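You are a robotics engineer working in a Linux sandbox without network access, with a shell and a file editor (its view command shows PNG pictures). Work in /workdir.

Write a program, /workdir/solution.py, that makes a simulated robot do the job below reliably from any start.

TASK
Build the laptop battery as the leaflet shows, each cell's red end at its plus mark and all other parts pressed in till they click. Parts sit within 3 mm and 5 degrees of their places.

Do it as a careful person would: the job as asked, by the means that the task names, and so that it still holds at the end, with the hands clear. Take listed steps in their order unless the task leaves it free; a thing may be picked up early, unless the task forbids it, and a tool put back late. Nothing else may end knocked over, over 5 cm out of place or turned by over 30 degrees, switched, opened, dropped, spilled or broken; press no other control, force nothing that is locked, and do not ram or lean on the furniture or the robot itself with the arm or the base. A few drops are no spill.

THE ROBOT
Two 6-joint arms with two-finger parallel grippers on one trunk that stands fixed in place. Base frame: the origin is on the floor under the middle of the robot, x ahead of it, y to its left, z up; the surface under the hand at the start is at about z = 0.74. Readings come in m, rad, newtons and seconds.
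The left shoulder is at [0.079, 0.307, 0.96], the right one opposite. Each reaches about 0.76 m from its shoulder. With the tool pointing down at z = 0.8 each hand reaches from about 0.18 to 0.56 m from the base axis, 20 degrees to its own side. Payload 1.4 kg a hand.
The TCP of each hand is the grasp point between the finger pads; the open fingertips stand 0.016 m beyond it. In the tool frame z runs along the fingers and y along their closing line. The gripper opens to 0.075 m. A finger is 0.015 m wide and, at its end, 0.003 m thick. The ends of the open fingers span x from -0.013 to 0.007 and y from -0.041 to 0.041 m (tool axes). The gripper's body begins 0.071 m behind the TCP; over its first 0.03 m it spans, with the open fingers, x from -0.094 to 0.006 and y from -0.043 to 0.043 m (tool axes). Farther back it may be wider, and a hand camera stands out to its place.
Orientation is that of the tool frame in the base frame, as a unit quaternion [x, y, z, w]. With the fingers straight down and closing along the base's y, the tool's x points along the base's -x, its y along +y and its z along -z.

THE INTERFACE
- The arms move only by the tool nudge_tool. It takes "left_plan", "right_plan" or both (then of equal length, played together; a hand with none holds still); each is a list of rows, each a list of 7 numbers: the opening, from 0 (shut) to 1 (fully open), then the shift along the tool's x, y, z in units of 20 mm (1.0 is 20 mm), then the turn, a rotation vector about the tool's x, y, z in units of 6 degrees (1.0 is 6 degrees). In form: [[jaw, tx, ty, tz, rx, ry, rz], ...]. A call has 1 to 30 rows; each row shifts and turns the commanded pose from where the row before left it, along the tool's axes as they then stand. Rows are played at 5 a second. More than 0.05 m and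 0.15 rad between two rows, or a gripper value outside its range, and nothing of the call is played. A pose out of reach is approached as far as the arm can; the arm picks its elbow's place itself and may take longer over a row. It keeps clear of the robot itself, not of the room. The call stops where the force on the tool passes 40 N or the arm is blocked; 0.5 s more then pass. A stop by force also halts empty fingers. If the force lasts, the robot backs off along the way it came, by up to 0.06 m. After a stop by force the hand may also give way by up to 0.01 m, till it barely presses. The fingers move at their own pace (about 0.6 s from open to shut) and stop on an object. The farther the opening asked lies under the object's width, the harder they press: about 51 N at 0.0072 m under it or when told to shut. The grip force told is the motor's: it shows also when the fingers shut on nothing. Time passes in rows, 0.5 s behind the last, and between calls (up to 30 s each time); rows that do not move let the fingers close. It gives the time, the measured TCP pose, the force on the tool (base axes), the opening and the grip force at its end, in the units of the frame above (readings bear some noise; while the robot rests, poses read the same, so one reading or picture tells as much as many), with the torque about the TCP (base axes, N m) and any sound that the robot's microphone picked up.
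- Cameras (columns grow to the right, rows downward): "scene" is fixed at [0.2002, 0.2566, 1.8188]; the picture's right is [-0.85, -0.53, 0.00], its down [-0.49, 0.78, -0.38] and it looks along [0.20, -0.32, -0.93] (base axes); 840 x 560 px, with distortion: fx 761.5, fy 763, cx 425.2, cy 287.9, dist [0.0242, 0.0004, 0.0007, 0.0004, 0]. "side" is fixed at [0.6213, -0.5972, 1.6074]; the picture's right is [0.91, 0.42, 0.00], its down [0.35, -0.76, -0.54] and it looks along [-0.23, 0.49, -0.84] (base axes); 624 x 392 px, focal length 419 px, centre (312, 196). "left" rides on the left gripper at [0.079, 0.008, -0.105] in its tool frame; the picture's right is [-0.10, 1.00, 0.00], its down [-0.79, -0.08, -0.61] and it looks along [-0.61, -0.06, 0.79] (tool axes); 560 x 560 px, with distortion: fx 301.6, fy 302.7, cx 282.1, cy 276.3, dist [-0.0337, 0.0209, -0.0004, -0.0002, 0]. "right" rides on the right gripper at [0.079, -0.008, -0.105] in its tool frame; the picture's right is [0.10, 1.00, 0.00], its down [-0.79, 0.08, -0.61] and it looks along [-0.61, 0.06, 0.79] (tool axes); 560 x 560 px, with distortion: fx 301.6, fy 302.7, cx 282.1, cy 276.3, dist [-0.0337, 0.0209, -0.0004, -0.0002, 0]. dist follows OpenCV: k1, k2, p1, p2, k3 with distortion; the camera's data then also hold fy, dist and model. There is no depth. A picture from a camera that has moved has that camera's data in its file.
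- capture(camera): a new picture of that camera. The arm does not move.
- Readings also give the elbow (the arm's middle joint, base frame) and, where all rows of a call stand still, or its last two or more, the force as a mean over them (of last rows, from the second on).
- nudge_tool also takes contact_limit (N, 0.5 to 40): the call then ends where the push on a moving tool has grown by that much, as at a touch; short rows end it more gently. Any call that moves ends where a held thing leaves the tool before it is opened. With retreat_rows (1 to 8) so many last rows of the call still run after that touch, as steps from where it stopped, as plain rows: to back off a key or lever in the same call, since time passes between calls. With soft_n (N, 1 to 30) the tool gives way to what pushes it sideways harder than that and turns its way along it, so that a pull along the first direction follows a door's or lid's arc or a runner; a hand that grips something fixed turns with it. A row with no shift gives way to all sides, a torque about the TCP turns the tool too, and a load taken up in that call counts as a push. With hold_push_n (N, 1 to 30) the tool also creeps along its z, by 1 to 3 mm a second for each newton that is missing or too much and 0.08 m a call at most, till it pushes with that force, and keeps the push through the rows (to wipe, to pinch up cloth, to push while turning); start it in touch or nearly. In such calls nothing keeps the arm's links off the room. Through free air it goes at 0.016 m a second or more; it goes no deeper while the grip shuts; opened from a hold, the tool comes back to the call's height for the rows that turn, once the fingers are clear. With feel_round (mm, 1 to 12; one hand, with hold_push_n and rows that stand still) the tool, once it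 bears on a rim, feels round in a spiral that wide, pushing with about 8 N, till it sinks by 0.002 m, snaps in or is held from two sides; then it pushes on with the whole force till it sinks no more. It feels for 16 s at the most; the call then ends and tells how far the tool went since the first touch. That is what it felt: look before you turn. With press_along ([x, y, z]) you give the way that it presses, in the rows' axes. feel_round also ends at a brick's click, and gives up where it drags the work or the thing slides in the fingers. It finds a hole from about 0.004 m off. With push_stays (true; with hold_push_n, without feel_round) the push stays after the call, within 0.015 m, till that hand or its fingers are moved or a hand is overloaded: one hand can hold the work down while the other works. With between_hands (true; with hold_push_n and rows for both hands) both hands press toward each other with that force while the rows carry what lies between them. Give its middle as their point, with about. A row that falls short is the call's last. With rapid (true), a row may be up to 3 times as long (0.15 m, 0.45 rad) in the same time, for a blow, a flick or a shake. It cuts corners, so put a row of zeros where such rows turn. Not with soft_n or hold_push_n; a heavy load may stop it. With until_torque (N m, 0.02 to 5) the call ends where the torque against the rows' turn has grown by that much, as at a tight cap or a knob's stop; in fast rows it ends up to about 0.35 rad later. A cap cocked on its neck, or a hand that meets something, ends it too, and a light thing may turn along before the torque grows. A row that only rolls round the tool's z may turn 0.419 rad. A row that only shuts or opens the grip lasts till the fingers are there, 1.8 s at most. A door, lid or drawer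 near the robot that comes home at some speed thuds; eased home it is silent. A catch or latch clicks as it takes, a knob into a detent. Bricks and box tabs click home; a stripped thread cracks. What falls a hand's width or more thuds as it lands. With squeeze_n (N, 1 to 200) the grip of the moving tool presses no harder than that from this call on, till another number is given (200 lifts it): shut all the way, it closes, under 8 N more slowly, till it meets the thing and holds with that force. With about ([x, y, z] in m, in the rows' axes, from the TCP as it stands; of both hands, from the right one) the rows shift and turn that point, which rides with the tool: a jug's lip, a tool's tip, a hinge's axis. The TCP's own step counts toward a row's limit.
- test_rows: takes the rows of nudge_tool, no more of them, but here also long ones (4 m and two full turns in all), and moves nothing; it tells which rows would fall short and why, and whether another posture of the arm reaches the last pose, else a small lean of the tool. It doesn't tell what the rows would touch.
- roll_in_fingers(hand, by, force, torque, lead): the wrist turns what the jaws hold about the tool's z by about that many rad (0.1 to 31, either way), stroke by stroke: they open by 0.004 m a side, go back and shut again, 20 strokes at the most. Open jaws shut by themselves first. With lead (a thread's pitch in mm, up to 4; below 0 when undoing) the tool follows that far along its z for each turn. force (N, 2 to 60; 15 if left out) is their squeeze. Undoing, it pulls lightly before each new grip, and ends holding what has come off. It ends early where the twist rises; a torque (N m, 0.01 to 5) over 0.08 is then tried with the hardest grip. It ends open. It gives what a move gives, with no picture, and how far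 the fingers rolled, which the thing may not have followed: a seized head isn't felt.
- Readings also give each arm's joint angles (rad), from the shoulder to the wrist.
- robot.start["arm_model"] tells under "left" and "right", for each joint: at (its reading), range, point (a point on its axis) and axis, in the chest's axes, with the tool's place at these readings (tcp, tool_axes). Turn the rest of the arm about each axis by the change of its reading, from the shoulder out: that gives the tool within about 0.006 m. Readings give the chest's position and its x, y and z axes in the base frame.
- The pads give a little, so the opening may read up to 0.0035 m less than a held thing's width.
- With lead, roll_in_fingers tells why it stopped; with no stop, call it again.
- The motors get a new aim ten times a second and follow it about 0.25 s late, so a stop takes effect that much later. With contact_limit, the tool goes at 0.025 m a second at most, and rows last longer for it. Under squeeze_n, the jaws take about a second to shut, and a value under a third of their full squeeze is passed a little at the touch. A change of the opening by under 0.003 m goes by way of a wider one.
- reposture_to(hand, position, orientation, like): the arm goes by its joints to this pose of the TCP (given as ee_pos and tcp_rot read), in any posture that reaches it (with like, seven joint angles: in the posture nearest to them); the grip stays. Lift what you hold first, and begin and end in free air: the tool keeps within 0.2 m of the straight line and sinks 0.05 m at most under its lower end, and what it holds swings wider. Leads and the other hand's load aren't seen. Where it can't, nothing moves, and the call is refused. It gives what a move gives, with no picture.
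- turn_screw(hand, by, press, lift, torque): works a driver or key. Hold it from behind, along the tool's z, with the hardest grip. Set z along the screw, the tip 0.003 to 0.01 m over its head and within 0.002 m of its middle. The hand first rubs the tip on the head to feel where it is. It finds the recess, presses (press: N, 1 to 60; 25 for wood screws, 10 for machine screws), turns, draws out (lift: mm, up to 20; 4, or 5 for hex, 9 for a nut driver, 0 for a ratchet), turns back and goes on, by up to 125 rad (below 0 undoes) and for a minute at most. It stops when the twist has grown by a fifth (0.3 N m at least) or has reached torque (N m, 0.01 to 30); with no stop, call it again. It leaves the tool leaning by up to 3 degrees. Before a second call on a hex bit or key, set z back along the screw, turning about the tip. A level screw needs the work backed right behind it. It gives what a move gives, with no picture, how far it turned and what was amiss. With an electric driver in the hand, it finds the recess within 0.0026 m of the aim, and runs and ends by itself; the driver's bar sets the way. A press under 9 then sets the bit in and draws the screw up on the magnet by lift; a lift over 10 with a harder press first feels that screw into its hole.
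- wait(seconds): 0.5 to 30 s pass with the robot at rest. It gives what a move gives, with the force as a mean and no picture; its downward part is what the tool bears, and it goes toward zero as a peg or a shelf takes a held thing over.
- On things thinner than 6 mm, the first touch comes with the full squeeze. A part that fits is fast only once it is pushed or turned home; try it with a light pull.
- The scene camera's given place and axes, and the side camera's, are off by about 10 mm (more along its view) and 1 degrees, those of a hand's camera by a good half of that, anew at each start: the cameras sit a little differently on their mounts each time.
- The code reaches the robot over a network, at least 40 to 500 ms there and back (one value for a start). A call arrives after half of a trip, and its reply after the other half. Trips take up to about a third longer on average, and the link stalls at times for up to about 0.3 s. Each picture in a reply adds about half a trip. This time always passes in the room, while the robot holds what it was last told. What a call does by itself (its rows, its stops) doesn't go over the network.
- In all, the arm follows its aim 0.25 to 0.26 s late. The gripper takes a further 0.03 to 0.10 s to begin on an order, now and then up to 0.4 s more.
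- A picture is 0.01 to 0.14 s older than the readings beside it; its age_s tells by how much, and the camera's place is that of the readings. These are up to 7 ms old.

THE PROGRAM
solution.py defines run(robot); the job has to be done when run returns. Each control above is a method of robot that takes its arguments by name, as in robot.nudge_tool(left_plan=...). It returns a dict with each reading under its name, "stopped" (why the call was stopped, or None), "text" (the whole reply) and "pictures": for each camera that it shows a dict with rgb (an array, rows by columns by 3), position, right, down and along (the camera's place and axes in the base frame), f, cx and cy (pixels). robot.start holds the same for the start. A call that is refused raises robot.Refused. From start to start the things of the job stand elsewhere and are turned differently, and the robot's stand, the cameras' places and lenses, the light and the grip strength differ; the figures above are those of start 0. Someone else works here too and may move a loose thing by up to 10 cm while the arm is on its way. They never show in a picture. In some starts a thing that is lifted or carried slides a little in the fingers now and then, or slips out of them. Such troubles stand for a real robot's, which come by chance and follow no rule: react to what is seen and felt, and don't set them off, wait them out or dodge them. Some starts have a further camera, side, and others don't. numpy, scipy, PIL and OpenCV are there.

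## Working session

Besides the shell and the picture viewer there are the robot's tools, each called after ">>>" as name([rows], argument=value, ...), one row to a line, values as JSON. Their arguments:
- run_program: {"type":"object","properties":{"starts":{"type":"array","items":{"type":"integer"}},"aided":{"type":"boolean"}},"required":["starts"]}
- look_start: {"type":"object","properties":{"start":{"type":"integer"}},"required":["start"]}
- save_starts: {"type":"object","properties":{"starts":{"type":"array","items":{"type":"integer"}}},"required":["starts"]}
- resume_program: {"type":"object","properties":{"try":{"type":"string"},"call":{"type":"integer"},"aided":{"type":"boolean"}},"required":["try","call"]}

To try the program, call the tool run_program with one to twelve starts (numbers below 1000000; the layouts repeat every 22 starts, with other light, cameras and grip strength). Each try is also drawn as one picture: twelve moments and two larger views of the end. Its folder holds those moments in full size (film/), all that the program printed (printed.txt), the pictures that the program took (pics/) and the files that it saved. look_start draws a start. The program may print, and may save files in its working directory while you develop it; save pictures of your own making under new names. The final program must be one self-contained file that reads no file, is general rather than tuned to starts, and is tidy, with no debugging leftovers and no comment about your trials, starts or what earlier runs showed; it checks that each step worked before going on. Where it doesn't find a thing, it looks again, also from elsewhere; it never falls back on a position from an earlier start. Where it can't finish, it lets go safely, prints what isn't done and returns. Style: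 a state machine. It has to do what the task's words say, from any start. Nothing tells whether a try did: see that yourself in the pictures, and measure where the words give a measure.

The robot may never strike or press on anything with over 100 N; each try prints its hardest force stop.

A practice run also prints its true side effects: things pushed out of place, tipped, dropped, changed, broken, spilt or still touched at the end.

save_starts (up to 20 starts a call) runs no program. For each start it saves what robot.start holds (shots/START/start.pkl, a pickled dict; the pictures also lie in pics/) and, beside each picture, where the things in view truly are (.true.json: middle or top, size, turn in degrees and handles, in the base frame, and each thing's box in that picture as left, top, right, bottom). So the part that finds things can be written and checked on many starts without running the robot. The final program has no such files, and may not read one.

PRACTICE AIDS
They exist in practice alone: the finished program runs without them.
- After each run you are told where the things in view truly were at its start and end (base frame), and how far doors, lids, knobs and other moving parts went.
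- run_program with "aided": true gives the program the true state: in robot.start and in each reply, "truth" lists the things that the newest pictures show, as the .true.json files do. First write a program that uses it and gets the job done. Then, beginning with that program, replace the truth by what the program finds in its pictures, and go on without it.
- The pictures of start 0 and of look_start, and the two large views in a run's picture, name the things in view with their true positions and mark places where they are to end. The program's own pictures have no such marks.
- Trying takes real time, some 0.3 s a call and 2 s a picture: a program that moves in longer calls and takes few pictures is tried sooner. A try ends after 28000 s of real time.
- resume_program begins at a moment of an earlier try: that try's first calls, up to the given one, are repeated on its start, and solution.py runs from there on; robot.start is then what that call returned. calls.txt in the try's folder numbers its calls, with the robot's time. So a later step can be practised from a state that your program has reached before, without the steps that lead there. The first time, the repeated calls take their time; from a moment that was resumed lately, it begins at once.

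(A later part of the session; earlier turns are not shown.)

```bash
cd /workdir && cat src/m_job.py
```

```text
# ---------------------------------------------------------------- the job

class GiveUp(Exception):
    """The job cannot be finished."""


HERE = np.eye(4)
SIDES = {"left": 1, "right": -1}
DRILL = (((-0.04, 0.06, 0.15), 0, 0), ((-0.01, 0.08, 0.08), -90, 0), ((0.0, 0.0, 0.06), -40, 10),
         ((0.0, 0.05, 0.06), 0, 20), ((0.0, 0.10, 0.07), 45, 0), ((0.0, 0.03, 0.06), -90, 20))
SWEEP = ([(x, 0.1) for x in (-0.15, 0.0, 0.13, 0.25)] + [(x, 0.3) for x in (0.25, 0.13, 0.0, -0.15)]
         + [(x, 0.46) for x in (-0.13, 0.0, 0.13)])
FINE = np.r_[0.5 * MM, 0.5 * MM, 1.2 * MM, 0.7 * DEGREE, 0.7 * DEGREE, 0.3 * DEGREE]
COARSE = FINE * [2.5, 2.5, 1, 2, 2, 4]
SURE, SLIDE = 0.25, 2 * MM


def proud(kind, offset):
    """How far the highest end of a part stands over its seat, from its pose relative to the seat."""
    return offset[2, 3] + abs(offset[2, :2]) @ kind.size[:2] / 2


def misfit(kind, offset):
    """How far the ends of a part lie beside or over their places, from its pose relative to the seat."""
    ends = np.outer((-0.5, 0.5), kind.size * [1, 0, 0])
    return np.linalg.norm(np.maximum(apply(offset, ends) - ends, [-1, -1, 0]), axis=1).max()


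def toppling(kind, T, place):
    """The turn, none or a half, that makes a part lying at T point away from a place at which it may have stood."""
    backward = abs(T[2, 2]) < 0.5 and 4 * MM < (place - T[:3, 3]) @ T[:3, 2] < 0.02
    return kind.flip if backward else HERE


class Workplace:
    """The arms, what is known of the things before them, and the skills that the states are made of."""

    def __init__(self, robot):
        self.robot, self.estimate, self.ear = robot, Estimate(), Ear()
        self.arms = [Arm(robot, hand, self.estimate, self.ear) for hand in ("left", "right")]
        self.estimate.share([arm.calibration.span for arm in self.arms], doubt(40, 40, 8, 0.3, 0.3, 5))
        self.jig, self.tray, self.mark = (Mark(self.estimate) for _ in range(3))
        self.table, self.loose, self.fitted, self.hunches = None, [], [], []
        self.pick, self.hold, self.mistaken, self.failures, self.demand = None, None, [], [], 1.0

    # ------------------------------------------------------------ what stands where

    def built(self, frame=HERE):
        return [(TRAY, frame)] + [(seat.kind.shape, frame @ seat.pose) for seat in self.fitted]

    def bodies(self, but=None):
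        loose = [(part.kind.shape, part.pose) for part in self.loose if part is not but]
        return self.built(self.tray.pose) + [(JIG, self.jig.pose)] + loose

    def around(self, but=None):
        return Surroundings(self.table, self.bodies(but), self.failures)

    def held_pose(self):
        return self.arm.pose @ inv(self.hold)

    def holding(self):
        width = self.pick.width
        return max(0.4 * width, width - 4.5 * MM) < self.arm.opening < width + 2 * MM

    # ------------------------------------------------------------ moving about

    def use(self, arm):
        """Work with this arm from now on, the other one parked."""
        if arm is not self.arm:
            self.park()
            self.arm = arm

    def park(self):
        side = SIDES[self.arm.hand]
        self.travel(pose(pointing(side * 35), (0.24, side * 0.43, TABLE_Z + 0.23)))

    def travel(self, goal):
        """Go to a pose by the lowest way that clears all things."""
        arm, start = self.arm, self.arm.pose
        points = finger_points(max(arm.opening, arm.jaw * FULL_OPENING))
        if self.hold is not None:
            points = np.vstack([points, apply(inv(self.hold), self.pick.part.kind.shape.corners)])
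        ways = []
        for height in (0.055, 0.08, 0.11, 0.15) if self.table else (0.15,):
            ends = [arm.within_reach(shifted(T, UP * max(TABLE_Z + height - apply(T, points)[:, 2].min(), 0))) for T in (start, goal)]
            first, last = arm.kin.solve(arm.calibration.as_read(np.array(ends)))
            way = np.array([arm.calibration.true_pose(first + s * (last - first), 0 * first) for s in np.linspace(0, 1, 25)])
            cost = 100 * height + 1000 * max(-arm.room(way).min(), 0)
            if self.table:
                lowest = placed(way, points)[..., 2].min() - TABLE_Z
                cost += self.around().cost(way, points, 0.015).max() + 2000 * max(0.045 - lowest, 0)
            ways.append((cost, ends))
        up, over = min(ways, key=lambda way: way[0])[1]
        if gap(start, up)[0] > 4 * MM:
            arm.line(up, 0.02)
        if gap(over, goal)[0] > 4 * MM:
            arm.swing(over)
            arm.line(goal, 0.02)
        else:
            arm.swing(goal)

    def rise(self, height, push=None):
        arm = self.arm
        arm.line(arm.within_reach(shifted(arm.pose, UP * height), min(0.4, arm.bend(arm.pose) - 0.03)), push=push)

    def vantage(self, arm, point, height, turn=0.0, ahead=1.0):
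        """A pose from which the camera sees a point of the table from that height, as steeply as it can."""
        roll, pitch = choices(np.arange(-90, 91, 15.0), np.arange(-20, 41, 5.0))
        R = pointing(np.angle(complex(*(point - arm.kin.base)[:2]), deg=True) + roll, pitch)
        sight = R @ arm.mount[:3, :3] @ [0.0, -0.35, 1.0]
        poses = pose(R, point + sight * height / sight[:, 2:] - R @ arm.mount[:3, 3])
        barred = (arm.room(poses) < 0.1) | (arm.bend(poses) < 0.4) | (poses[:, 0, 3] > ahead)
        hidden = beam_gap(np.linspace(point, (poses @ arm.mount)[:, :3, 3], 12, axis=1)) < 0
        cost = abs(pitch + 10) + 0.2 * abs(roll - turn) + 100 * hidden + 1e3 * barred
        if self.table:
            cost += 40 * self.around().cost(poses, finger_points(FULL_OPENING), 0.02)
        return poses[cost.argmin()] if cost.min() < 1e3 else None

    # ------------------------------------------------------------ looking

    def look(self, others=()):
        """A picture by the working hand, which also brings the tray's place and the calibration up to date."""
        view, others = self.arm.look(), list(others)
        if self.hold is not None:
            others.append((self.pick.part.kind.shape, self.held_pose()))
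        self.estimate.observe(self.arm, view, self.tray, self.built(), [(JIG, self.jig.pose)] + others, 0, 0.45)
        self.estimate.observe(self.arm, view, self.jig, [(JIG, HERE)], self.built(self.tray.pose) + others, 0, 0.45)
        say("  look", untwist(inv(self.jig.pose) @ self.tray.pose)[[0, 1, 5]] * [1e3, 1e3, 57.3], view=view)
        return view

    def look_at(self, point, height, turn):
        """A picture of a point of the table by the handier arm, or None if it cannot take one."""
        arm = min(self.arms, key=lambda arm: np.linalg.norm((point - arm.kin.base)[:2]) + 0.1 * (arm is not self.arm))
        T = self.vantage(arm, np.r_[point[:2], TABLE_Z], height, turn)
        if T is None:
            return None
        self.use(arm)
        arm.jaw = 1.0
        self.travel(T)
        return self.look()

    def stray(self, kind):
        """The pose of a part of that kind that lies on the tray besides the fitted ones, or None."""
        points = apply(self.tray.pose, np.outer((0.12, 0.09, 0.03, -0.03, -0.09, -0.12), (0, SIDES[self.arm.hand], 0)))
        views = [self.look_at(point, 0.19, turn) for point, turn in zip(points, (40, 0, 0, 0, 0, 40))]
        sure, T = find_stray(kind, [view for view in views if view], self.tray.pose, self.bodies())
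        say("  stray", sure, *([] if T is None else [untwist(inv(self.tray.pose) @ T) * ([1e3] * 3 + [57.3] * 3)]), shown=[] if T is None else [(kind.shape, T)])
        return T if sure > (1.8 if kind.pale else 1) * SURE * self.demand else None

    def lock_on(self, guess, first):
        """Find the tray with the working hand's camera, from several places if need be."""
        arm = self.arm
        views = [View(self.robot.start["pictures"][arm.hand])]
        for turn, x, y, height in ((0, 0, 0, 0.3), (-25, 0, 0.05, 0.36), (25, 0.1, 0, 0.4), (0, -0.1, 0.1, 0.4), (0, 0, -0.1, 0.4)):
            T = self.vantage(arm, guess + (x, SIDES[arm.hand] * y, 0), height, turn)
            if T is None:
                continue
            self.travel(T)
            view = arm.look()
            views.append(view)
            arm.mount, share = fit_mount(views, arm.told_mount, arm.opening)
            view.T, view.hidden = arm.pose @ arm.mount, gripper_mask(view, arm.mount, arm.opening)
            if share < 0.5 or len(views) < 3:
                continue
            T, share = find_tray(view, 3.0)
            say("  tray", arm.hand, share, T[:3, 3], yaw_of(T))
            if share > 0.55 and (first or gap(T, self.jig.pose)[0] < 0.1 and gap(T, self.jig.pose)[1] < 0.5):
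                if first:
                    self.jig.put(pose(rot_z(yaw_of(T)), (*T[:2, 3], TABLE_Z + TRAY_FLOOR)), 0, 0)
                    self.tray.put(self.jig.pose, 0.5 * MM, 0.2 * DEGREE)
                self.estimate.take(arm, self.jig, inv(arm.pose) @ T, np.linalg.inv(doubt(2, 2, 2, 0.7, 0.7, 0.7)))
                return
        raise GiveUp("the tray is not in sight")

    def calibrate(self):
        """Look at the tray from many postures, so as to learn the arm's faults and the camera's colours."""
        arm, side, balances = self.arm, SIDES[self.arm.hand], []
        for (x, y, z), yaw, pitch in DRILL:
            T = arm.within_reach(pose(pointing(side * yaw, pitch), np.r_[self.jig.pose[:2, 3], TABLE_Z] + (x, side * y, z)))
            if arm.room(T) > 0.04:
                arm.swing(T)
                balances.append(colour_balance(self.look(), self.jig.pose))
        arm.balance = np.nanmedian(balances, 0)

    def credit(self, kind, place):
        """How far a likeness counts: less for a pale part on a rack, and where one was mistaken before."""
        on_rack = kind.pale and self.table.at(self.table.grown(self.table.racks, 0.004), place)
        return 0.55 ** (int(on_rack) + sum(1.3 * covered([part], place[:2], 5 * MM) for part in self.mistaken))

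    def spot_parts(self, kind, views, count, rests):
        """Add up to so many parts of a kind, resting in one of these ways, that the views show and that are not yet known.

        The runners-up are kept as hunches."""
        table, parts, least = self.table, [], SURE * self.demand
        known = [part for part in self.loose if part.kind is kind or kind is not CELL]
        unlikely = (table.jig if kind.directed else table.bulky) | (table.heights > 0.03)
        for barred, demand in ((unlikely, least), (table.jig | ~unlikely | ~table.grown(table.mat, 0.025), 2 * SURE)):

            def allowed(places):
                return ~table.at(barred | table.beyond, places) & ~covered(known + parts, places, 5 * MM)

            found = [(sure * self.credit(kind, T[:3, 3]), T) for rest in rests for sure, T in find_parts(kind, views, count, allowed, rest)]
            found.sort(key=lambda fit: -fit[0])
            say("  found", kind.name, *[np.r_[sure, T[:2, 3], T[2, 2]] for sure, T in found[:count + 2]])
            parts += [Part(kind, table.resting(kind, T), doubtful=sure < 2 * least) for sure, T in found[:count - len(parts)] if sure > demand]
            for sure, T in found[:count + 2]:
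                noted = parts + [hunch for hunch in self.hunches if hunch.kind is kind]
                self.hunches += [Part(kind, T)] if sure > 0.5 * demand and not covered(noted, T[:2, 3], 0.02) else []
            if len(parts) == count or kind.pale and self.demand == 1:
                break
        self.loose += parts
        return parts

    def locate(self, reach=0.0):
        """Measure where the part to be picked lies; false if it is not there. With a reach, it is sought and judged anew."""
        arm, part = self.arm, self.pick.part
        kind, view = part.kind, self.look([(part.kind.shape, part.pose)])
        others, T = self.bodies(part), self.mark.pose
        sure, seen = fit_part(view, kind, T, others)
        if reach and sure < 0.7:
            turns = np.arange(-88, 89, 8) if kind.size[kind.long] < 0.035 else np.arange(-24, 25, 8)
            for rest in kind.rests if sure < 0.5 else kind.rests[1:]:
                U = self.table.resting(kind, self.mark.pose @ pose(rest)) if rest is not kind.rests[0] else self.mark.pose
                fit = fit_part(view, kind, match_part(view, kind, U, reach, turns), others)
                turned = rest is not kind.rests[0]
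                if fit[0] > sure + 0.15 * turned and not (turned and U[2, 2] < -0.5):
                    (sure, seen), T = fit, U
            if self.mark.pose[2, 2] > 0.8:
                T, seen = (U @ toppling(kind, seen, self.mark.pose[:3, 3]) for U in (T, seen))
        say("  locate", sure, untwist(inv(self.mark.pose) @ seen) * ([1e3] * 3 + [57.3] * 3), shown=[(kind.shape, seen)])
        if reach and sure < (1.6 if kind is PAD else 1 if part.doubtful or kind.pale else 0.6) * SURE * self.demand:
            return False
        if sure > SURE / 2 and (gap(seen, self.mark.pose)[0] > 4 * MM or gap(seen, self.mark.pose)[1] > 5 * DEGREE):
            turn = rotvec(seen[:3, :3] @ T[:3, :3].T)[2]
            self.mark.put(pose(rot_z(turn) @ T[:3, :3], view.on_plane(view.project(seen[:3, 3]), T[2, 3])), 4 * MM, 5 * DEGREE)
        in_tool = inv(arm.pose) @ self.mark.pose
        ray = unit(in_tool[:3, 3] - arm.mount[:3, 3])
        noise = carry(in_tool) @ doubt(0.1, 0.1, 0.1, 0.5, 0.5, 0.5) @ carry(in_tool).T
        noise[:3, :3] += np.outer(ray, ray) * (8 * MM) ** 2
        share = self.estimate.observe(arm, view, self.mark, [(kind.shape, HERE)], others, noise, 0.4)
        say("  share", share)
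        part.pose = self.mark.pose
        return sure > SURE / 2 or share > 0.6

    def watch_hold(self):
        """Look at the held part and note where it sits in the fingers; gives how far it has slid along their pads.

        The depth and tilt of a small part do not show from here, so they stay as they were when it was gripped.
        A cell that sinks out of the fingers seems to slide one way, so that way counts for more."""
        view, kind, P = self.look(), self.pick.part.kind, self.held_pose()
        view.T = self.arm.pose @ self.arm.mount
        across = self.arm.pose[:3, 1]
        up = P[:3, abs(P[2, :3]).argmax()] if kind is not CELL else np.cross(P[:3, 0], across)
        frame = pose(np.c_[unit(np.cross(across, up)), across, unit(np.cross(np.cross(across, up), across))], P[:3, 3])
        rest = (0.4, 2, 1, 1.5, 0.4) if kind is LID else (0.3, 0.02, 0.1, 0.05, 0.3)
        fits = [fit_motion(view, [(kind.shape, P)], self.bodies(), frame, doubt(size, *rest), reaches)
                for size, reaches in ((0.7, [2, 2]), (3, [10, 4, 2]))]
        M, share, _ = fits[int(fits[1][2][0, 0] > 1.6 * fits[0][2][0, 0])]
        say("  hold", share, untwist(inv(frame) @ M @ frame) * ([1e3] * 3 + [57.3] * 3), [round(f[2][0, 0] * 1e-6) for f in fits], shown=[(kind.shape, M @ P)])
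        if share < (0.5 if kind is LID else 0.12):
< truncated lines 264-477 >
        return self.search_tray if self.handled or self.demand < 1 else self.search_table

    def search_tray(self):
        """Look whether such a part has fallen on the tray, or into one of its seats."""
        kind = self.seats[0].kind
        T = self.stray(kind)
        if T is None:
            return self.search_table
        self.tries += 1
        for seat, way in [(seat, way) for seat in self.seats if seat.kind is kind and self.tries < 12 for way in seat.ways]:
            offset = inv(self.tray.pose @ way) @ T
            if misfit(kind, offset) < 7 * MM and offset[2, 2] > 0.9:
                self.seats.insert(0, self.seats.pop(self.seats.index(seat)))
                self.way = way
                self.stand_over(seat, [0], 0.01, 0.03)
                return self.check
        self.loose.append(Part(kind, T, askew=True))
        return self.choose

    def search_table(self):
        """Follow the hunches, then look all over the table; if that is in vain, be content with less likeness the next time."""
        for hunch in [hunch for hunch in self.hunches if hunch.kind is self.seats[0].kind and not hunch.snags]:
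            hunch.snags += 1
            if self.sweep([hunch.pose[:3, 3]] * 2, 0.18):
                return self.choose
        middle = self.jig.pose[:3, 3]
        near = middle if self.lost_at is None else self.lost_at
        points = [middle + (x, side * y, 0) for x, y in SWEEP for side in (1, -1) if y < 0.4]
        if not self.sweep(sorted(points, key=lambda point: np.linalg.norm(point - near))):
            self.demand, self.tries = 0.75 * self.demand, self.tries + 4
        return self.choose

    def lose(self, place):
        """Strike the part that was to be picked off the list, and seek it round that place."""
        self.loose, self.hold, self.lost_at = [part for part in self.loose if part is not self.pick.part], None, place
        return self.search

    def approach(self):
        """Bring the open hand over the part and make sure that it is still there."""
        pick, before = self.pick, self.pick.part.pose
        self.use(pick.arm)
        self.arm.jaw = pick.opening / FULL_OPENING
        self.mark.put(before, 5 * MM, 5 * DEGREE)
        above = self.vantage(pick.arm, before[:3, 3], 0.17) if pick.blind else None
        self.travel(backed(before @ pick.grip, 0.05) if above is None else above)
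        if not self.locate(0.015):
            self.failures.append(before @ pick.grip)
            self.mistaken += [pick.part] if pick.part.kind.pale else []
            self.demand *= 0.85 if pick.part.askew else 1
            return self.lose(before[:3, 3])
        moved, turned = gap(before, pick.part.pose)
        if moved > 0.01 or turned > 12 * DEGREE:
            return self.choose
        return self.draw_near if isinstance(pick, Drag) else self.grip

    def grip(self):
        """Lower the fingers round the part, shut them and lift it."""
        arm, pick, part = self.arm, self.pick, self.pick.part
        clear = (part.kind.size[2] - part.kind.lift + 7 * MM) / -(part.pose @ pick.grip)[2, 2]
        if pick.blind:
            self.travel(backed(part.pose @ pick.grip, 0.05))
        arm.line(backed(part.pose @ pick.grip, clear))
        if not pick.blind and not self.locate():
            self.failures.append(part.pose @ pick.grip)
            arm.line(backed(arm.pose, 0.04))
            return self.lose(part.pose[:3, 3])
        goal = shifted(part.pose @ pick.grip, UP * self.trim)
        arm.settle(backed(goal, clear), COARSE, tries=2)
        arm.line(goal, 0.004)
        arm.settle(goal, COARSE, tries=2)
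        if gap(arm.pose, goal)[0] > 7 * MM:
            raise Jolt("the fingers do not get round the part")
        arm.relax()
        arm.settle(goal, 2 * COARSE, tries=1)
        arm.set_opening(0, 5)
        arm.set_opening(0)
        say("  gripped", arm.opening, untwist(inv(goal) @ arm.pose) * ([1e3] * 3 + [57.3] * 3))
        return self.lift if self.holding() else self.let_lie

    def lift(self):
        """Try whether what is gripped comes up, and see how it sits in the fingers."""
        arm, pick, part, start = self.arm, self.pick, self.pick.part, self.arm.pose
        self.rise(0.014, (0, 0, 0))
        say("  lifted", (arm.pose - start)[:3, 3] * 1e3, arm.force)
        if arm.pose[2, 3] < start[2, 3] + 6 * MM:
            arm.line(start, push=(0, 0, 0))
            return self.let_lie
        seen = inv(start) @ part.pose
        across = seen[:3, pick.axis]
        seen = pose(rot(np.cross(across * np.sign(across[1]), (0, 1, 0)))) @ shifted(seen, (0, 0, -0.012))
        self.hold = inv(shifted(seen, (0, -seen[1, 3], 0.011 if part.kind is CELL else 0.012)))
        self.loose.remove(part)
        self.handled, self.suspect, self.trim = True, self.suspect or abs(part.pose[2, 2]) < 0.8, 0
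        self.rise(0.016)
        if pick.blind or self.watch_hold() > (1.25 + 0.5 * self.tries) * SLIDE:
            self.failures.append(start)
            return self.set_down
        return self.carry if pick.direct and not part.askew else self.set_down

    def let_lie(self):
        """Open the fingers again, which have shut on nothing or on something that is fast; grip lower or higher next time."""
        part = self.pick.part
        part.snags, self.trim = part.snags + 1, np.clip(self.trim + (1.5 if self.holding() else -2) * MM, -4 * MM, 3 * MM)
        self.arm.set_opening(self.pick.opening)
        self.arm.line(backed(self.arm.pose, 0.04))
        self.failures.append(part.pose @ self.pick.grip)
        if part.snags < 3 - part.doubtful:
            return self.choose
        self.mistaken, self.trim = self.mistaken + [part] * part.kind.pale, 0
        return self.lose(part.pose[:3, 3])

    def draw_near(self):
        """Set the shut fingertips on a part that cannot be gripped where it lies, and drag it nearer."""
        arm, drag = self.arm, self.pick
        T = drag.part.pose @ drag.grip
        arm.set_opening(0)
        arm.line(shifted(T, UP * 0.01))
        arm.settle(shifted(T, UP * 8 * MM), COARSE, tries=2)
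        arm.line(T, 0.003, push=-2 * UP)
        way = [shifted(T, share * drag.way) for share in np.linspace(0, 1, 16)]
        arm.play(arm.joints(way), [-3 * UP] * len(way))
        say("  dragged", (arm.pose - T)[:3, 3] * 1e3, arm.force)
        self.rise(0.03)
        drag.part.pose, drag.part.snags = shifted(drag.part.pose, drag.way), drag.part.snags + 1
        return self.choose

    def carry(self):
        """Take the part over its seat."""
        seat = self.seats[0]
        costs = seating_costs(self.arm, seat, self.tray.pose, self.hold[None], self.around())[0]
        if costs.min() > 3 * DETOUR:
            return self.set_down
        self.way, self.attempts, self.pops = seat.ways[costs.argmin()] @ pose(None, (self.bias, 0, 0)), 0, self.ear.pops
        self.travel(shifted(self.tray.pose @ self.way @ self.hold, UP * (seat.kind.rim + 0.02)))
        return self.insert if self.watch_hold() < SLIDE else self.set_down

    def insert(self):
        """Aim the part at its seat and let it in; where it catches on the rim, feel for the opening."""
        arm, kind = self.arm, self.seats[0].kind
        self.attempts += 1
        hover = max(kind.rim + 2 * MM, kind.drop)
        arm.line(shifted(self.tray.pose @ self.way @ self.hold, UP * (hover + 5 * MM)), 0.006)
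        if self.watch_hold() > SLIDE or self.attempts > 4:
            return self.set_down
        goal = self.tray.pose @ self.way
        arm.line(shifted(goal @ self.hold, UP * (hover + MM)), 0.004)
        arm.settle(shifted(goal @ self.hold, UP * hover), FINE, inv(self.hold)[:3, 3], 3)
        say("  settled", goal=goal)
        self.tray.loosen(1.5 * MM, 0.6 * DEGREE)
        if kind.drop > kind.rim or self.sinks(goal):
            return self.release
        miss = (inv(goal) @ self.held_pose())[:2, 3]
        along, across = (-np.sign(miss[k] + 1e-9) * goal[:3, k] * [1, 1, 0] for k in (0, 1))
        ways = [across, along, -across, -along] if abs(miss[1]) > 0.4 * abs(miss[0]) else [along, across, -along, -across]
        return self.release if self.rub(goal, ways[:2 * self.attempts]) else self.insert

    def release(self):
        """Let the part go in its seat."""
        kind = self.seats[0].kind
        self.arm.relax()
        height = (self.held_pose() - self.tray.pose @ self.way)[2, 3]
        if kind.drop < kind.rim and height > kind.drop + 3.5 * MM and self.unclicked() >= 0:
            return self.insert
        self.let_go(kind.slack, max(kind.size[2] - kind.lift + 0.014, 0.02))
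        return self.check

    def set_down(self):
        """Stand the part on a free spot of the mat, to be gripped anew."""
        arm, part = self.arm, self.pick.part
        spot = free_spot(self.pick, self.hold, self.seats[0], self.arms, self.tray.pose, self.around())
        if spot is None:
            raise GiveUp(f"there is no room to put the {part.kind.name} down")
        self.travel(shifted(spot @ self.hold, UP * 0.03))
        self.watch_hold()
        arm.line(shifted(spot @ self.hold, UP * 0.008))
        landed = self.lower(spot, -4 * MM)
        arm.relax()
        if self.held_pose()[2, 3] > spot[2, 3] + landed + 1.5 * MM:
            self.lower(spot, landed - 1.5 * MM)
        left = self.held_pose()
        self.let_go(0.01, 0.03)
        self.loose.append(Part(part.kind, pose(spot[:3, :3], (*left[:2, 3], spot[2, 3]))))
        return self.choose

    def check(self):
        """See that the part stands in its seat."""
        seat = self.seats[0]
        if seat.kind in (CELL, LID):
            return self.check_cell if seat.kind is CELL else self.check_lid
        sure, offset = self.inspect(seat)
        if self.unclicked() < 0:
            return self.tick_off
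        return self.press if sure > SURE / 2 and np.linalg.norm(offset[:2, 3]) < 6 * MM else self.take_back

    def check_cell(self):
        """A cell does not click: in doubt, feel whether it lies as low as it should."""
        seat = self.seats[0]
        sure, offset = self.inspect(seat)
        if sure > 1.4 * SURE and misfit(CELL, offset) < 3 * MM:
            return self.tick_off
        if self.tap(seat, 0, (4, 7)) > 3.5 * MM:
            return self.take_back
        sure, offset = self.inspect(seat)
        return self.tick_off if sure > SURE / 2 and misfit(CELL, offset) < 4.5 * MM else self.search_tray

    def check_lid(self):
        """Square the lid on the tray; if an end stays up, it is to be put on a little farther that way."""
        seat = self.seats[0]
        self.inspect(seat)
        for _ in range(2):
            self.square(seat)
            offset = self.inspect(seat)[1]
            if proud(LID, offset) < 4 * MM:
                return self.tick_off if self.unclicked() < 0 else self.take_back if self.unclicked() > 0 else self.press
        if abs(offset[2, 0]) * LID.size[0] > 3 * MM:
            self.bias = np.clip(self.bias + 0.6 * MM * np.sign(offset[2, 0]), -1.2 * MM, 1.2 * MM)
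        return self.take_back

    def press(self):
        """Press the part in till it clicks."""
        seat, fast = self.seats[0], self.ear.fast
        end = min(max(seat.kind.size[0] / 2 - 0.012, 0), 0.06)
        for along, forces in ((0, (6, 11, 16)), (-end, (8, 16)), (end, (8, 16)), (0, (12, 24))):
            self.tap(seat, along, forces)
            if self.ear.fast > fast or self.unclicked() < 0:
                return self.tick_off
            self.inspect(seat)
        if self.ear.pops > self.pops and seat.kind is not LID:
            self.press_again(seat, 1)
        return self.tick_off if self.unclicked() < 0 else self.judge_way_up

    def judge_way_up(self):
        """A part that will not click may be the wrong way up, if it has lain on its side or has failed before."""
        kind, T = self.seats[0].kind, self.tray.pose @ self.way
        if self.suspect and kind.size[kind.long] < WIDEST and not kind.directed:
            view, turn = self.look([(kind.shape, T)]), pose(kind.rests[1]) if kind.square else kind.flip
            upright, turned = (fit_part(view, kind, U, self.bodies())[0] for U in (T, T @ turn))
            self.way = self.way @ turn if turned > 0.9 * upright or kind.square else self.way
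        self.suspect = not self.suspect
        return self.take_back

    def mend(self):
        """Press in again what has popped loose."""
        self.press_again(self.fitted[-1])
        if self.unclicked() > 0:
            print("A part was heard to pop loose, but none clicked when pressed again.")
            self.ear.snaps += self.unclicked()
        return self.choose

    def take_back(self):
        """Count a part that is not home as loose again."""
        kind = self.seats[0].kind
        T = self.stray(kind) if kind is CELL else None
        self.loose.append(Part(kind, shifted(self.tray.pose @ self.way, UP * 3 * MM) if T is None else T, askew=True))
        return self.choose

    def tick_off(self):
        self.fitted.append(self.seats.pop(0))
        self.tries, self.bias, self.failures, self.mistaken, self.demand = 0, 0, [], [], 1.0
        self.handled = self.suspect = False
        return self.choose

    def recover(self):
        """Go on after a move that was stopped."""
        self.jolts += 1
        if self.jolts > 40 or self.table is None:
            raise GiveUp("the arm keeps being stopped")
        if self.hold is not None and not self.holding():
            return self.lose(self.arm.pose[:3, 3])
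        picking = self.pick and self.pick.part in self.loose
        self.failures += [self.pick.part.pose @ self.pick.grip if picking else self.arm.pose] * 2
        if self.hold is None and self.arm.jaw == 0 and self.arm.opening > 2 * MM:
            self.arm.set_opening(self.arm.opening + 0.01)
        self.rise(0.03)
        return self.choose if self.hold is None else self.set_down

    def abandon(self):
        """Put down what is held, take the hand away and tell what is left to do."""
        print("Not done:", ", ".join(seat.kind.name for seat in self.seats))
        for step in (self.set_down, self.put_on_tray, self.park):
            try:
                if self.hold is not None or step == self.park:
                    step()
            except (GiveUp, Jolt, self.robot.Refused, ValueError) as trouble:
                print(f"While letting go: {trouble}.")
        return None

    def put_on_tray(self):
        """With no room elsewhere, lay the held part on the tray over its seat."""
        goal = self.tray.pose @ self.seats[0].pose
        goal = pose(self.held_pose()[:3, :3], goal[:3, 3])
        self.travel(shifted(goal @ self.hold, UP * 0.04))
        self.lower(goal, self.seats[0].kind.rim)
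        self.let_go(0.01, 0.04)

    def finish(self):
        self.park()
        print("The battery is built.")
        return None


def say(*words, **more):
    pass


def run(robot):
    job = Job(robot)
    job.run(job.survey)
```

```bash
cd /workdir && sed -n 262,480p src/m_job.py
```

```text
        say("  hold", share, untwist(inv(frame) @ M @ frame) * ([1e3] * 3 + [57.3] * 3), [round(f[2][0, 0] * 1e-6) for f in fits], shown=[(kind.shape, M @ P)])
        if share < (0.5 if kind is LID else 0.12):
            return np.inf
        self.hold = inv(M @ P) @ self.arm.pose
        shift = (inv(frame) @ M @ frame)[0, 3]
        return 0.0 if kind is LID else max(shift, -1.7 * shift) if kind is CELL else abs(shift)

    def inspect(self, seat):
        """How sure a new picture makes it that the seat's part is there, and its pose relative to the seat."""
        view = self.look([(seat.kind.shape, self.tray.pose @ seat.pose)])
        T = self.tray.pose @ seat.pose
        sure, seen = fit_part(view, seat.kind, T, self.bodies())
        say("  inspect", sure, untwist(inv(T) @ seen) * ([1e3] * 3 + [57.3] * 3), shown=[(seat.kind.shape, seen)])
        return sure, inv(T) @ seen

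    # ------------------------------------------------------------ touching

    def lower(self, goal, height):
        """Bring the held part down to that height over the goal, if nothing stops it; gives the height reached."""
        self.arm.line(shifted(goal @ self.hold, UP * height), 0.003, push=(0, 0, 0))
        say("  lowered", goal=goal)
        return self.held_pose()[2, 3] - goal[2, 3]

    def sinks(self, goal):
        """Whether the held part, going down from where it is, passes the rim and gets to where it is let go."""
        kind = self.pick.part.kind
        for height in sorted({max(kind.rim - 5.5 * MM, kind.drop), kind.drop}, reverse=True):
            nearer = shifted(goal, (self.held_pose() - goal)[:3, 3] * [0.5, 0.5, 0])
            caught = self.lower(nearer, height) > min(height + 2.7 * MM, kind.rim - 1.5 * MM)
            if caught or self.unclicked() < 0:
                return self.unclicked() < 0
        return True

    def rub(self, goal, ways):
        """Slide the held part along the rim under a light weight, in each of some ways; true when it sinks in."""
        arm, landed, force = self.arm, self.held_pose()[2, 3], 0.7
        for way in ways:
            for _ in range(5):
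                offset = (self.held_pose() - goal)[:3, 3] @ way
                if offset > 1.7 * MM:
                    break
                aim = shifted(goal, way * (offset + MM) + UP * (landed - MM - goal[2, 3])) @ self.hold
                arm.play(arm.joints([blend(arm.pose, aim, s) for s in (0.5, 1)]), [way * force * s - 2.5 * UP for s in (0.7, 1)])
                say("  rub", way * force, goal=goal)
                if self.unclicked() < 0 or self.held_pose()[2, 3] < landed - 1.8 * MM:
                    return self.unclicked() < 0 or self.sinks(goal)
                force += 0.4
            force = max(0.7, force - 0.8)
        return False

    def let_go(self, slack, height):
        """Open the fingers and draw them off."""
        self.hold = None
        self.arm.set_opening(self.pick.width + slack)
        say("  opened")
        self.rise(height)

    def stand_over(self, seat, alongs, height, opening, turns=(0, 180)):
        """Bring the handier arm over a seat; gives the pose at which the fingertips are that high over its middle."""
        along, turn, pitch = choices(alongs, turns, np.arange(-36, 37, 6))
        frame = self.tray.pose @ seat.pose
        R = pointing(yaw_of(frame) / DEGREE + turn, pitch)
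        poses = pose(R, apply(frame, np.c_[along, 0 * along, height + 0 * along])) @ pose(None, -fingertip(R))
        cost = 0.25 * abs(pitch) + 100 * abs(along) + self.around().cost(shifted(poses, UP * 3 * MM), finger_points(opening), 1.5 * MM)
        change = 14 * np.minimum(np.linalg.norm(R - self.arm.pose[:3, :3], axis=(1, 2)), 1)
        costs = np.array([cost + reach_cost(arm, poses, shifted(poses, UP * 0.04)) + (change if arm is self.arm else 20) for arm in self.arms])
        if not np.isfinite(costs.min()):
            raise Jolt("out of reach")
        hand, best = np.unravel_index(costs.argmin(), costs.shape)
        in_tray = inv(self.tray.pose) @ poses[best]
        self.use(self.arms[hand])
        self.arm.jaw = opening / FULL_OPENING
        over = pose(poses[best, :3, :3], (*poses[best, :2, 3], max(poses[best, 2, 3], frame[2, 3]) + 0.028))
        if gap(self.arm.pose, over)[0] > 0.025 or gap(self.arm.pose, over)[1] > 0.15:
            self.travel(over)
            self.look([] if seat in self.fitted else [(seat.kind.shape, frame)])
        return self.tray.pose @ in_tray

    def tap(self, seat, along, forces):
        """Press on the seat's part with the shut fingertips, harder and harder till it clicks; gives how high it stands."""
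        fast = self.ear.fast
        T = self.stand_over(seat, [along], seat.kind.size[2] / 2, 0.0, range(0, 360, 30 if seat.kind is LID else 180))
        arm, tip = self.arm, fingertip(T)
        arm.line(shifted(T, UP * (min(seat.kind.rim, 8 * MM) + 4 * MM)))
        if arm.opening > 2 * MM:
            arm.set_opening(0)
        arm.line(shifted(T, UP * 5 * MM), 0.004, push=(0, 0, 0))
        if np.linalg.norm((apply(arm.pose, tip) - apply(T, tip))[:2]) > 1.5 * MM:
            arm.settle(shifted(T, UP * 6 * MM), COARSE * [1, 1, 2, 1, 1, 1], tip, 2)
        arm.line(T, 0.003, push=-UP)
        for force in forces:
            arm.play(arm.joints([T]) * 2, [-UP * force] * 2)
            say("  tap", force, (apply(arm.pose, tip) - apply(T, tip)) * 1e3)
            if self.ear.fast > fast:
                break
        height = (apply(arm.pose, tip) - apply(T, tip))[2]
        arm.play(arm.joints([T]) * 2, [-UP * force / 2, 0 * UP])
        self.tray.loosen(0.7 * MM, 0.3 * DEGREE)
        self.rise(0.02)
        say("  tapped")
        return height

    def square(self, seat):
        """Pinch the lid and the tray under it together: their sides come flush, and the lid drops over the parts."""
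        T = self.stand_over(seat, (0, -0.025, 0.025, -0.05, 0.05), 3.5 * MM - seat.pose[2, 3], 0.072)
        self.arm.line(T, 0.006)
        self.arm.settle(T, COARSE, tries=2)
        self.arm.set_opening(0, 6)
        say("  pinched", self.arm.opening)
        self.arm.set_opening(0.072)
        self.tray.loosen(1.5 * MM, 0.6 * DEGREE)
        self.rise(0.04)

    def unclicked(self):
        """How many of the fitted parts have popped loose, going by the sounds."""
        return sum(seat.kind is not CELL for seat in self.fitted) - self.ear.fast

    def press_again(self, last, spare=0):
        """Press on the fitted parts, those nearest to a seat first, till as many have clicked as should, and some to spare."""
        kinds = [seat.kind for seat in self.fitted]
        open_to_view = self.fitted[kinds.index(LID) if LID in kinds else 0:]
        near = sorted((seat for seat in open_to_view if seat.kind is not CELL), key=last.distance)
        for seat, force in [(seat, force) for force in (7, 9, 9) for seat in near]:
            for _ in range(3):
                pops = self.ear.pops
                if self.unclicked() + spare > 0:
                    say("  again", seat.kind.name, seat.pose[1, 3] * 1e3)
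                    self.tap(seat, 0, [force])
                if self.ear.pops == pops:
                    break


class Job(Workplace):
    """The state machine. Each state is a method that returns the next state, or None at the end."""

    def __init__(self, robot):
        super().__init__(robot)
        self.seats, self.way, self.lost_at = list(LEAFLET), None, None
        self.tries = self.attempts = self.jolts = self.pops = self.bias = self.trim = 0
        self.handled = self.suspect = False

    def run(self, state):
        while state:
            say("STATE", state.__name__, job=self)
            try:
                state = state()
            except GiveUp as reason:
                print(f"Giving up: {reason}.")
                state = self.abandon
            except (Jolt, self.robot.Refused, ValueError) as trouble:
                say("  JOLT", repr(trouble), trouble=trouble)
                state = self.recover

    def survey(self):
        """Find the tray, calibrate each arm on it and look over the table."""
        T, share = find_tray(View(self.robot.start["pictures"]["scene"]), 0.7)
        guess, views = np.r_[T[:2, 3] if share > 0.55 else (0.42, 0.0), TABLE_Z], []
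        for first, arm in zip((True, False), self.arms[::-1]):
            self.use(arm)
            self.lock_on(guess, first)
            self.calibrate()
            guess = np.r_[self.jig.pose[:2, 3], TABLE_Z]
            for x, y in SWEEP:
                T = self.vantage(arm, guess + (x, SIDES[arm.hand] * y, 0), 0.28 if y < 0.4 else 0.32, ahead=guess[0] + 0.14)
                if T is not None:
                    self.travel(T)
                    views.append(self.look())
        say("  views", views=views)
        self.table = Table(views, self.jig.pose)
        kinds = [seat.kind for seat in self.seats]
        self.table.racks &= ~covered(self.spot_parts(LID, views, 1, LID.rests), self.table.grid, 5 * MM)
        for kind in dict.fromkeys(kind for kind in kinds if kind is not LID):
            self.spot_parts(kind, views, kinds.count(kind), kind.rests[:1])
        self.table.carve(views, [(part.kind.shape, part.pose) for part in self.loose])
        return self.choose

    def choose(self):
        """Pick the part, the arm and the grip for the next seat."""
        if self.unclicked() > 0 and not any(part.askew for part in self.loose):
            return self.mend
        if not self.seats:
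            return self.finish
        seat, self.tries, self.pick, self.lost_at = self.seats[0], self.tries + 1, None, None
        if self.tries > 40:
            raise GiveUp(f"the {seat.kind.name} would not go in")
        bound = 300.0
        for part in [part for part in self.loose if part.askew] or self.loose:
            for arm in sorted(self.arms, key=lambda arm: arm is not self.arm) if part.kind is seat.kind else ():
                change = 3 * (arm is not self.arm)
                pick = Pick(arm, part, seat, self.tray.pose, self.around(part), bound - change)
                if pick.cost < bound - change:
                    self.pick, bound = pick, pick.cost + change
        for part in self.loose if bound > 5 * DETOUR else ():
            flat = abs(part.pose[2, 2]) < 0.8 or part.kind.size[2] < part.kind.size[:2].min()
            if part.kind is seat.kind and not part.doubtful and not part.askew and part.snags < 4 and (flat or not self.pick):
                drag = min((Drag(arm, part, self.around(part)) for arm in self.arms), key=lambda drag: drag.cost)
                self.pick, bound = (drag, drag.cost) if drag.cost < bound else (self.pick, bound)
        say("  pick", pick=self.pick)
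        return self.approach if self.pick else self.search

    def sweep(self, points, height=0.27):
        """Look at points of the table in turn, till a new part of the kind that is needed shows; true if one does."""
        kind, views = self.seats[0].kind, []
        for number, point in enumerate(points):
            view = self.look_at(point, height, 40 * (-1) ** (number + self.tries))
            if view:
                views = views[-3:] + [view.without([(part.kind.shape, part.pose) for part in self.loose if part.kind is kind])]
                for part in self.spot_parts(kind, views, 1, kind.rests) if number else ():
                    part.pose = part.pose @ toppling(kind, part.pose, point)
                    return True
        return False

    def search(self):
        """Look for a part of the kind that is needed, round the place where one was lost."""
        if self.lost_at is not None and self.sweep([self.lost_at] * 2):
            return self.choose
        return self.search_tray if self.handled or self.demand < 1 else self.search_table

    def search_tray(self):
```

```bash
cd /workdir && cat src/k_plan.py
```

```text
# ---------------------------------------------------------------- planning (costs are in points; 30 is a detour)

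DETOUR = 30.0
WIDEST = 0.07


def finger_points(opening):
    """Points on the fingers (tool frame), for one opening or a stack of them."""
    z, share, side, outer = choices(np.array([16, 12, 6, -1, -10, -22, -38, -50, -62]) * MM, np.linspace(0, 1, 4), (-1, 1), (0, 1))
    thick, back = finger_section(z)
    y = side * (np.asarray(opening)[..., None] / 2 + outer * thick)
    return np.stack(np.broadcast_arrays(back + share * (FINGER_FRONT - back), y, z), -1)


def fingertip(R):
    """The lowest point of the shut fingertips (tool frame), for one orientation or a stack of them."""
    x = 1.5 * MM - 5.4 * MM * np.clip(R[..., 2, 0] / 0.2, -1, 1)
    return np.stack([x, 0 * x, 0 * x + TIP], -1)


def bulk_points():
    """Points on the gripper's body and its camera (tool frame)."""
    slabs = [choices(np.linspace(-0.094, 0.006, 6), np.linspace(-half, half, count), [z])
             for half, count, z in ((0.045, 5, -0.071), (0.08, 8, -0.1), (0.05, 4, -0.16))]
    slabs += [choices([x], (-0.03, 0.0, 0.03), [z]) for x, z in ((0.062, -0.118), (0.079, -0.105), (0.094, -0.094), (0.108, -0.115))]
    return np.vstack([np.stack(slab, -1) for slab in slabs])


BULK = bulk_points()


def backed(T, distance):
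    """Tool poses, drawn back along the fingers."""
    return shifted(T, -distance * T[..., :3, 2])


def sight_cost(poses):
    """The cost of the beam coming between the hand's camera and its fingertips; over DETOUR, it hides them."""
    return np.interp(beam_gap(placed(poses, SIGHT)), (5 * MM, 6 * MM, 23 * MM), (2 * DETOUR, 10, 0))


def reach_cost(arm, poses, others):
    """The cost of working between two poses: joints near their limits, the beam in the way or the view, a straight elbow."""
    room = np.minimum(arm.room(poses), arm.room(others))
    bend = np.minimum(arm.bend(poses), arm.bend(others))
    cost = 60 * np.maximum(0.2 - room, 0) + 8 * np.maximum(0.9 - bend, 0) + 110 * np.clip(0.6 - bend, 0, 0.3) + sight_cost(poses)
    return np.where(room > 0.03, cost, np.inf)


def table_cost(heights):
    """The cost of sets of points (the last axis) on the gripper's body coming near the table."""
    lowest = heights.min(-1) - TABLE_Z
    return np.maximum(0.012 - lowest, 0) * 500 + np.maximum(0.003 - lowest, 0) * 15000


class Surroundings:
    """What the hand may run into: the table's maps, posed shapes, and whatever made it fail at some poses before."""

    def __init__(self, table, bodies, failures):
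        self.table, self.bodies, self.failures = table, bodies, failures

    def crowding(self, P, margin, radius=0.0):
        """The cost of sets of balls (the last axis but one) coming within the margin of the bodies."""
        cost, low, high = np.zeros(P.shape[:-2]), P.reshape(-1, 3).min(0), P.reshape(-1, 3).max(0)
        near = P[..., 2] < TABLE_Z + 0.04 + margin + radius
        for shape, T in self.bodies:
            corners = apply(T, shape.corners)
            if (corners.max(0) > low - margin - radius).all() and (corners.min(0) < high + margin + radius).all():
                away = np.full(near.shape, np.inf)
                away[near] = shape.distance(apply(inv(T), P[near])) - radius
                away = away.min(-1)
                cost += 8 * np.clip(1 - away / margin, 0, 1) + 12 * np.clip(-away / MM, 0, 5)
        return cost

    def cost(self, poses, points, margin):
        """The cost of the hand, with these further points, standing at each of the poses."""
        fingers, body = placed(poses, points), placed(poses, BULK)
        P = np.concatenate([fingers, body], -2)
        near_beam = np.maximum(0.02 - beam_gap(fingers), 0)
        height, cost = P[..., 2] - TABLE_Z, 400 * near_beam + 20000 * np.maximum(near_beam - 0.014, 0)
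        cost += table_cost(body[..., 2] - self.table.RACK * self.table.at(self.table.racks, body))
        for heights, weight in ((self.table.heights, 1000), (self.table.near_heights, 300)):
            top = self.table.at(heights, P)
            cost += weight * np.clip(np.where(top > 0, top + 0.005 - height, 0).max(-1), 0, 0.04)
        for T in self.failures:
            cost += 12 * np.exp(-((poses - T) ** 2 / [0.3, 0.3, 0.3, 0.08 ** 2]).sum((-1, -2)))
        return cost + self.crowding(fingers, margin) + self.crowding(body, 3 * MM, 7 * MM)


class Part:
    """A loose part; whether it may not stand level, whether it may be something else, and how often it was tried in vain."""

    def __init__(self, kind, T, askew=False, doubtful=False):
        self.kind, self.pose, self.askew, self.doubtful, self.snags = kind, T, askew, doubtful, 0


class Grips:
    """The ways to grip a part: the tool's pose in the part's frame before (pick) and after (hold) the fingers shut.

    Some turn a toppled part by a quarter toward upright (stands); by the others it can only be moved as it lies.
    Those that lean far scoop up a thin part at the end of the arm's reach."""

    PITCHES, SCOOPS = np.r_[np.arange(-54, 55, 6), -51, 51], (-51, -46, -41, 41, 46, 51)

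    def __init__(self, kind, P):
        P = pose(levelled(P[:3, :3]), P[:3, 3]) if abs(P[2, :3]).max() < math.cos(12 * DEGREE) else P
        rows, upright, height = [], P[2, 2] > 0.8, kind.size[abs(P[2, :3]).argmax()]
        level = np.argsort(abs(P[2, :3]))[:2]
        for axis, run in zip(level, kind.size[level[::-1]]):
            if kind.size[axis] < WIDEST:
                skews = np.array([0, -5, 5, -10, 10, -18, 18, -25, 25][:9 if run > kind.size[axis] else 3])
                alongs = np.array([0, -0.5, 0.5, -1, 1]) * (run / 2 - 0.012) if run > 0.035 else [0] if upright else [-run / 6, run / 6]
                rows.append(np.stack(choices([axis], [run], (0, 180), self.PITCHES, alongs, skews, (0, -5, 5), (12, 6)), 1))
                if upright and kind.size[axis] < 0.008:
                    rows.append(np.stack(choices([axis], [run], (0, 180), self.PITCHES[3:16], alongs[:3], skews[:5], self.SCOOPS, [14]), 1))
        axis, run, flip, pitch, along, skew, lean, slack = np.vstack(rows).T
        self.axis = axis = axis.astype(int)
        self.width = kind.size[axis]
        self.opening = np.minimum(self.width / np.cos(skew * DEGREE) + 0.025 * abs(np.tan(skew * DEGREE)) + slack * MM, FULL_OPENING)
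        heading = np.degrees(np.arctan2(P[1, axis], P[0, axis])) - 90 + flip
        scoop = abs(lean) > 5
        self.fit_to_seat = upright & ~scoop & (axis == 1) & (abs(pitch) <= 30) & (abs(skew) <= 10) & (abs(along) < 0.06)
        raised, lying = P[2, 3] - height / 2 > TABLE_Z + 7 * MM, abs(P[2, 2]) < 0.8
        lift = np.maximum(kind.lift, height / 3 * ((abs(pitch) > 45) | raised))
        lift = np.minimum(lift, np.select([self.fit_to_seat | raised & ~lying, scoop, lying & (height < 0.01), abs(pitch) > 45],
                                          [1, -1.5 * MM, 0.5 * MM, 0.45 * height], height / 4))
        middle = P[:3, 3] + along[:, None] * P[:3, level.sum() - axis].T

        def tool(skew, lean):
            R = pointing(heading + skew, pitch, lean)
            lowest = placed(pose(R), finger_points(self.opening)[:, :16])[..., 2].min(1)
            place = middle - R @ [1 * MM, 0, 13 * MM]
            place[:, 2] = middle[:, 2] - height / 2 + lift - lowest
            return inv(P) @ pose(R, place)

        self.pick, self.hold = tool(skew, lean), tool(0 * skew, 0 * lean)
        self.cost = (0.25 * abs(pitch) + 0.02 * np.maximum(abs(pitch) - 30, 0) ** 2 + abs(skew) * (0.3 + 6 * run) + 0.8 * abs(lean) + 55 * scoop
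                     + 40 * abs(along) / run + 1.2 * np.maximum(12 - (self.opening - self.width) / MM, 0) + 5 * (axis != 1))
        self.rests, self.stands = np.tile(levelled(P[:3, :3]), (len(axis), 1, 1)), np.full(len(axis), upright)
        if not upright:
            self.add_turning(kind, kind.rests[1:] if P[2, 2] < -0.8 else kind.rests[:1])

    def add_turning(self, kind, rests):
        """Find the grips by which the part can be put down in one of these ways, and add what that costs."""
        least = np.full(len(self.cost), DETOUR)
        for rest in rests:
            poses = shifted(pose(rest) @ self.hold, UP * (TABLE_Z + abs(rest[2]) @ kind.size / 2))
            tips = placed(poses, finger_points(self.width)[:, :16])[..., 2].min(1) - TABLE_Z
            cost = table_cost(placed(poses, BULK)[..., 2]) + 5000 * np.maximum(MM - tips, 0)
            better = (self.axis == kind.long) & (cost < least)
            self.rests[better], self.stands[better], least[better] = rest, True, cost[better]
        self.cost += np.where(self.stands, least, 2 * DETOUR)


def seating_costs(arm, seat, tray, holds, around=None):
    """For each hold and each way into the seat, what it costs; with around, the neighbours count too."""
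    kind = seat.kind
    poses = shifted(tray @ seat.ways @ holds[:, None], UP * kind.drop)
    cost = seat.costs + reach_cost(arm, poses, shifted(poses, UP * (kind.rim + 0.02)))
    cost += 10 * np.maximum(0.9 - arm.bend(poses), 0) + 0.3 * np.degrees(np.arccos(np.clip(-holds[:, None, 2, 2], -1, 1)))
    return cost + (around.cost(poses, finger_points(kind.size[1] + kind.slack), 1.5 * MM) if around else 0)


class Pick:
    """The cheapest way for an arm to take a part to a seat, at once (direct) or by way of a free spot.

    It is blind if the part cannot be seen well from where it is gripped."""

    def __init__(self, arm, part, seat, tray, around, bound):
        self.arm, self.part, self.cost = arm, part, bound
        grips = Grips(part.kind, part.pose)
        poses = part.pose @ grips.pick
        own = grips.cost + reach_cost(arm, poses, backed(poses, 0.05))
        least = np.full(len(own), DETOUR)
        k = grips.fit_to_seat & (own < bound)
        least[k] = np.minimum(seating_costs(arm, seat, tray, grips.hold[k]).min(1), DETOUR)
        for k in np.array_split(np.argsort(own + least), len(least) // 120):
            if (own + least)[k[0]] >= self.cost:
                break
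            seating = np.where(least[k] < DETOUR, seating_costs(arm, seat, tray, grips.hold[k], around).min(1), np.inf)
            risk = around.cost(poses[k], finger_points(grips.opening[k]), 4 * MM)
            cost = own[k] + np.where(part.doubtful & (risk > 20), np.inf, risk) + np.minimum(seating, DETOUR)
            if cost.min() < self.cost:
                best, self.cost, self.direct = k[cost.argmin()], cost.min(), seating[cost.argmin()] < DETOUR
                self.grip, self.opening, self.axis = grips.pick[best], grips.opening[best], grips.axis[best]
                self.width, self.rest = part.kind.size[self.axis], np.eye(3) if part.pose[2, 2] > 0.8 else grips.rests[best]
                grazing = abs(part.pose[2, 2]) < 0.8 and (poses[best, :3, :3] @ arm.mount[:3, 2])[2] > -0.35
                self.blind = grazing or sight_cost(poses[best]) > DETOUR


class Drag:
    """The cheapest way for an arm to set its shut fingertips on a part and draw it toward its base."""

    opening, blind = 0.04, True

    def __init__(self, arm, part, around):
        self.arm, self.part, self.way = arm, part, 0.07 * unit((arm.kin.base - part.pose[:3, 3]) * [1, 1, 0])
        turn, pitch, lean = choices(range(0, 360, 90), range(-48, 49, 8), range(-54, 55, 6))
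        R = pointing(np.angle(complex(*self.way[:2]), deg=True) + turn, pitch, lean)
        points = placed(pose(R), finger_points(0.0))
        top = part.pose[:3, 3] + UP * (abs(part.pose[2, :3]) @ part.kind.size / 2)
        poses = pose(R, top - points[np.arange(len(R)), points[..., 2].argmin(1)])
        cost = 3 * DETOUR + 30 * (1 + R[:, 2, 2]) + reach_cost(arm, poses, shifted(poses, self.way))
        cost += np.max([around.cost(shifted(poses, share * self.way), finger_points(0.0), 0.015) for share in (0, 0.5, 1)], 0)
        self.cost, self.grip = cost.min(), inv(part.pose) @ poses[cost.argmin()]


def free_spot(pick, hold, seat, arms, tray, around):
    """Where to put a held part so that one of the arms can take it to its seat, or stand it up, from there."""
    arm, kind, table = pick.arm, seat.kind, around.table
    x, y, yaw = choices(np.arange(-0.18, 0.2, 0.02), np.arange(-0.24, 0.25, 0.04), np.arange(0, 360, 30))
    spots = tray @ pose(Rotation.from_euler("z", yaw[:, None], degrees=True).as_matrix() @ pick.rest, np.c_[x, y, 0 * x])
    spots[:, 2, 3] = TABLE_Z + abs(pick.rest[2]) @ kind.size / 2
    body = np.stack(choices(*(np.linspace(-size / 2, size / 2, 2 + int(size / 0.012)) for size in kind.size)), -1)
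    bare = table.mat & ~table.grown(table.racks | table.jig, 0.02) & ~table.grown(table.clutter, 0.012)
    cost = reach_cost(arm, spots @ hold, shifted(spots @ hold, UP * 0.03)) + 20 * np.hypot(x, y) + 60 * np.maximum(0.3 - spots[:, 0, 3], 0)
    k = np.isfinite(cost) & table.at(bare, placed(spots, body)).all(1)
    if not k.any():
        return None
    spots, cost = spots[k], cost[k] + sum(weight * around.crowding(placed(spots[k], body), room) for weight, room in ((3, 0.03), (12, 0.01)))
    grips, onward, next_grips = Grips(kind, pose(pick.rest, UP * TABLE_Z)), np.full(len(spots), 3 * DETOUR), 0 * spots + hold
    upright = pick.rest[2, 2] > 0.9
    k = np.nonzero((grips.fit_to_seat if upright else grips.stands) & (abs(grips.pick - grips.hold).max((1, 2)) < 1e-6))[0]
    for other in arms if len(k) else ():
        after = grips.cost[k] + 4 * (other is not arm) + (seating_costs(other, seat, tray, grips.hold[k], around).min(1) if upright else 0)
        for grip, price in zip(grips.pick[k][np.argsort(after)[:24]], np.sort(after)):
            price = price + reach_cost(other, spots @ grip, backed(spots @ grip, 0.05))
            next_grips[price < onward], onward = grip, np.minimum(onward, price)
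    k = np.argsort(cost + onward)[:400]
    cost = cost[k] + onward[k] + sum(around.cost(spots[k] @ T, finger_points(pick.width + 0.012), 6 * MM) for T in (hold, next_grips[k]))
    return spots[k[cost.argmin()]]
```

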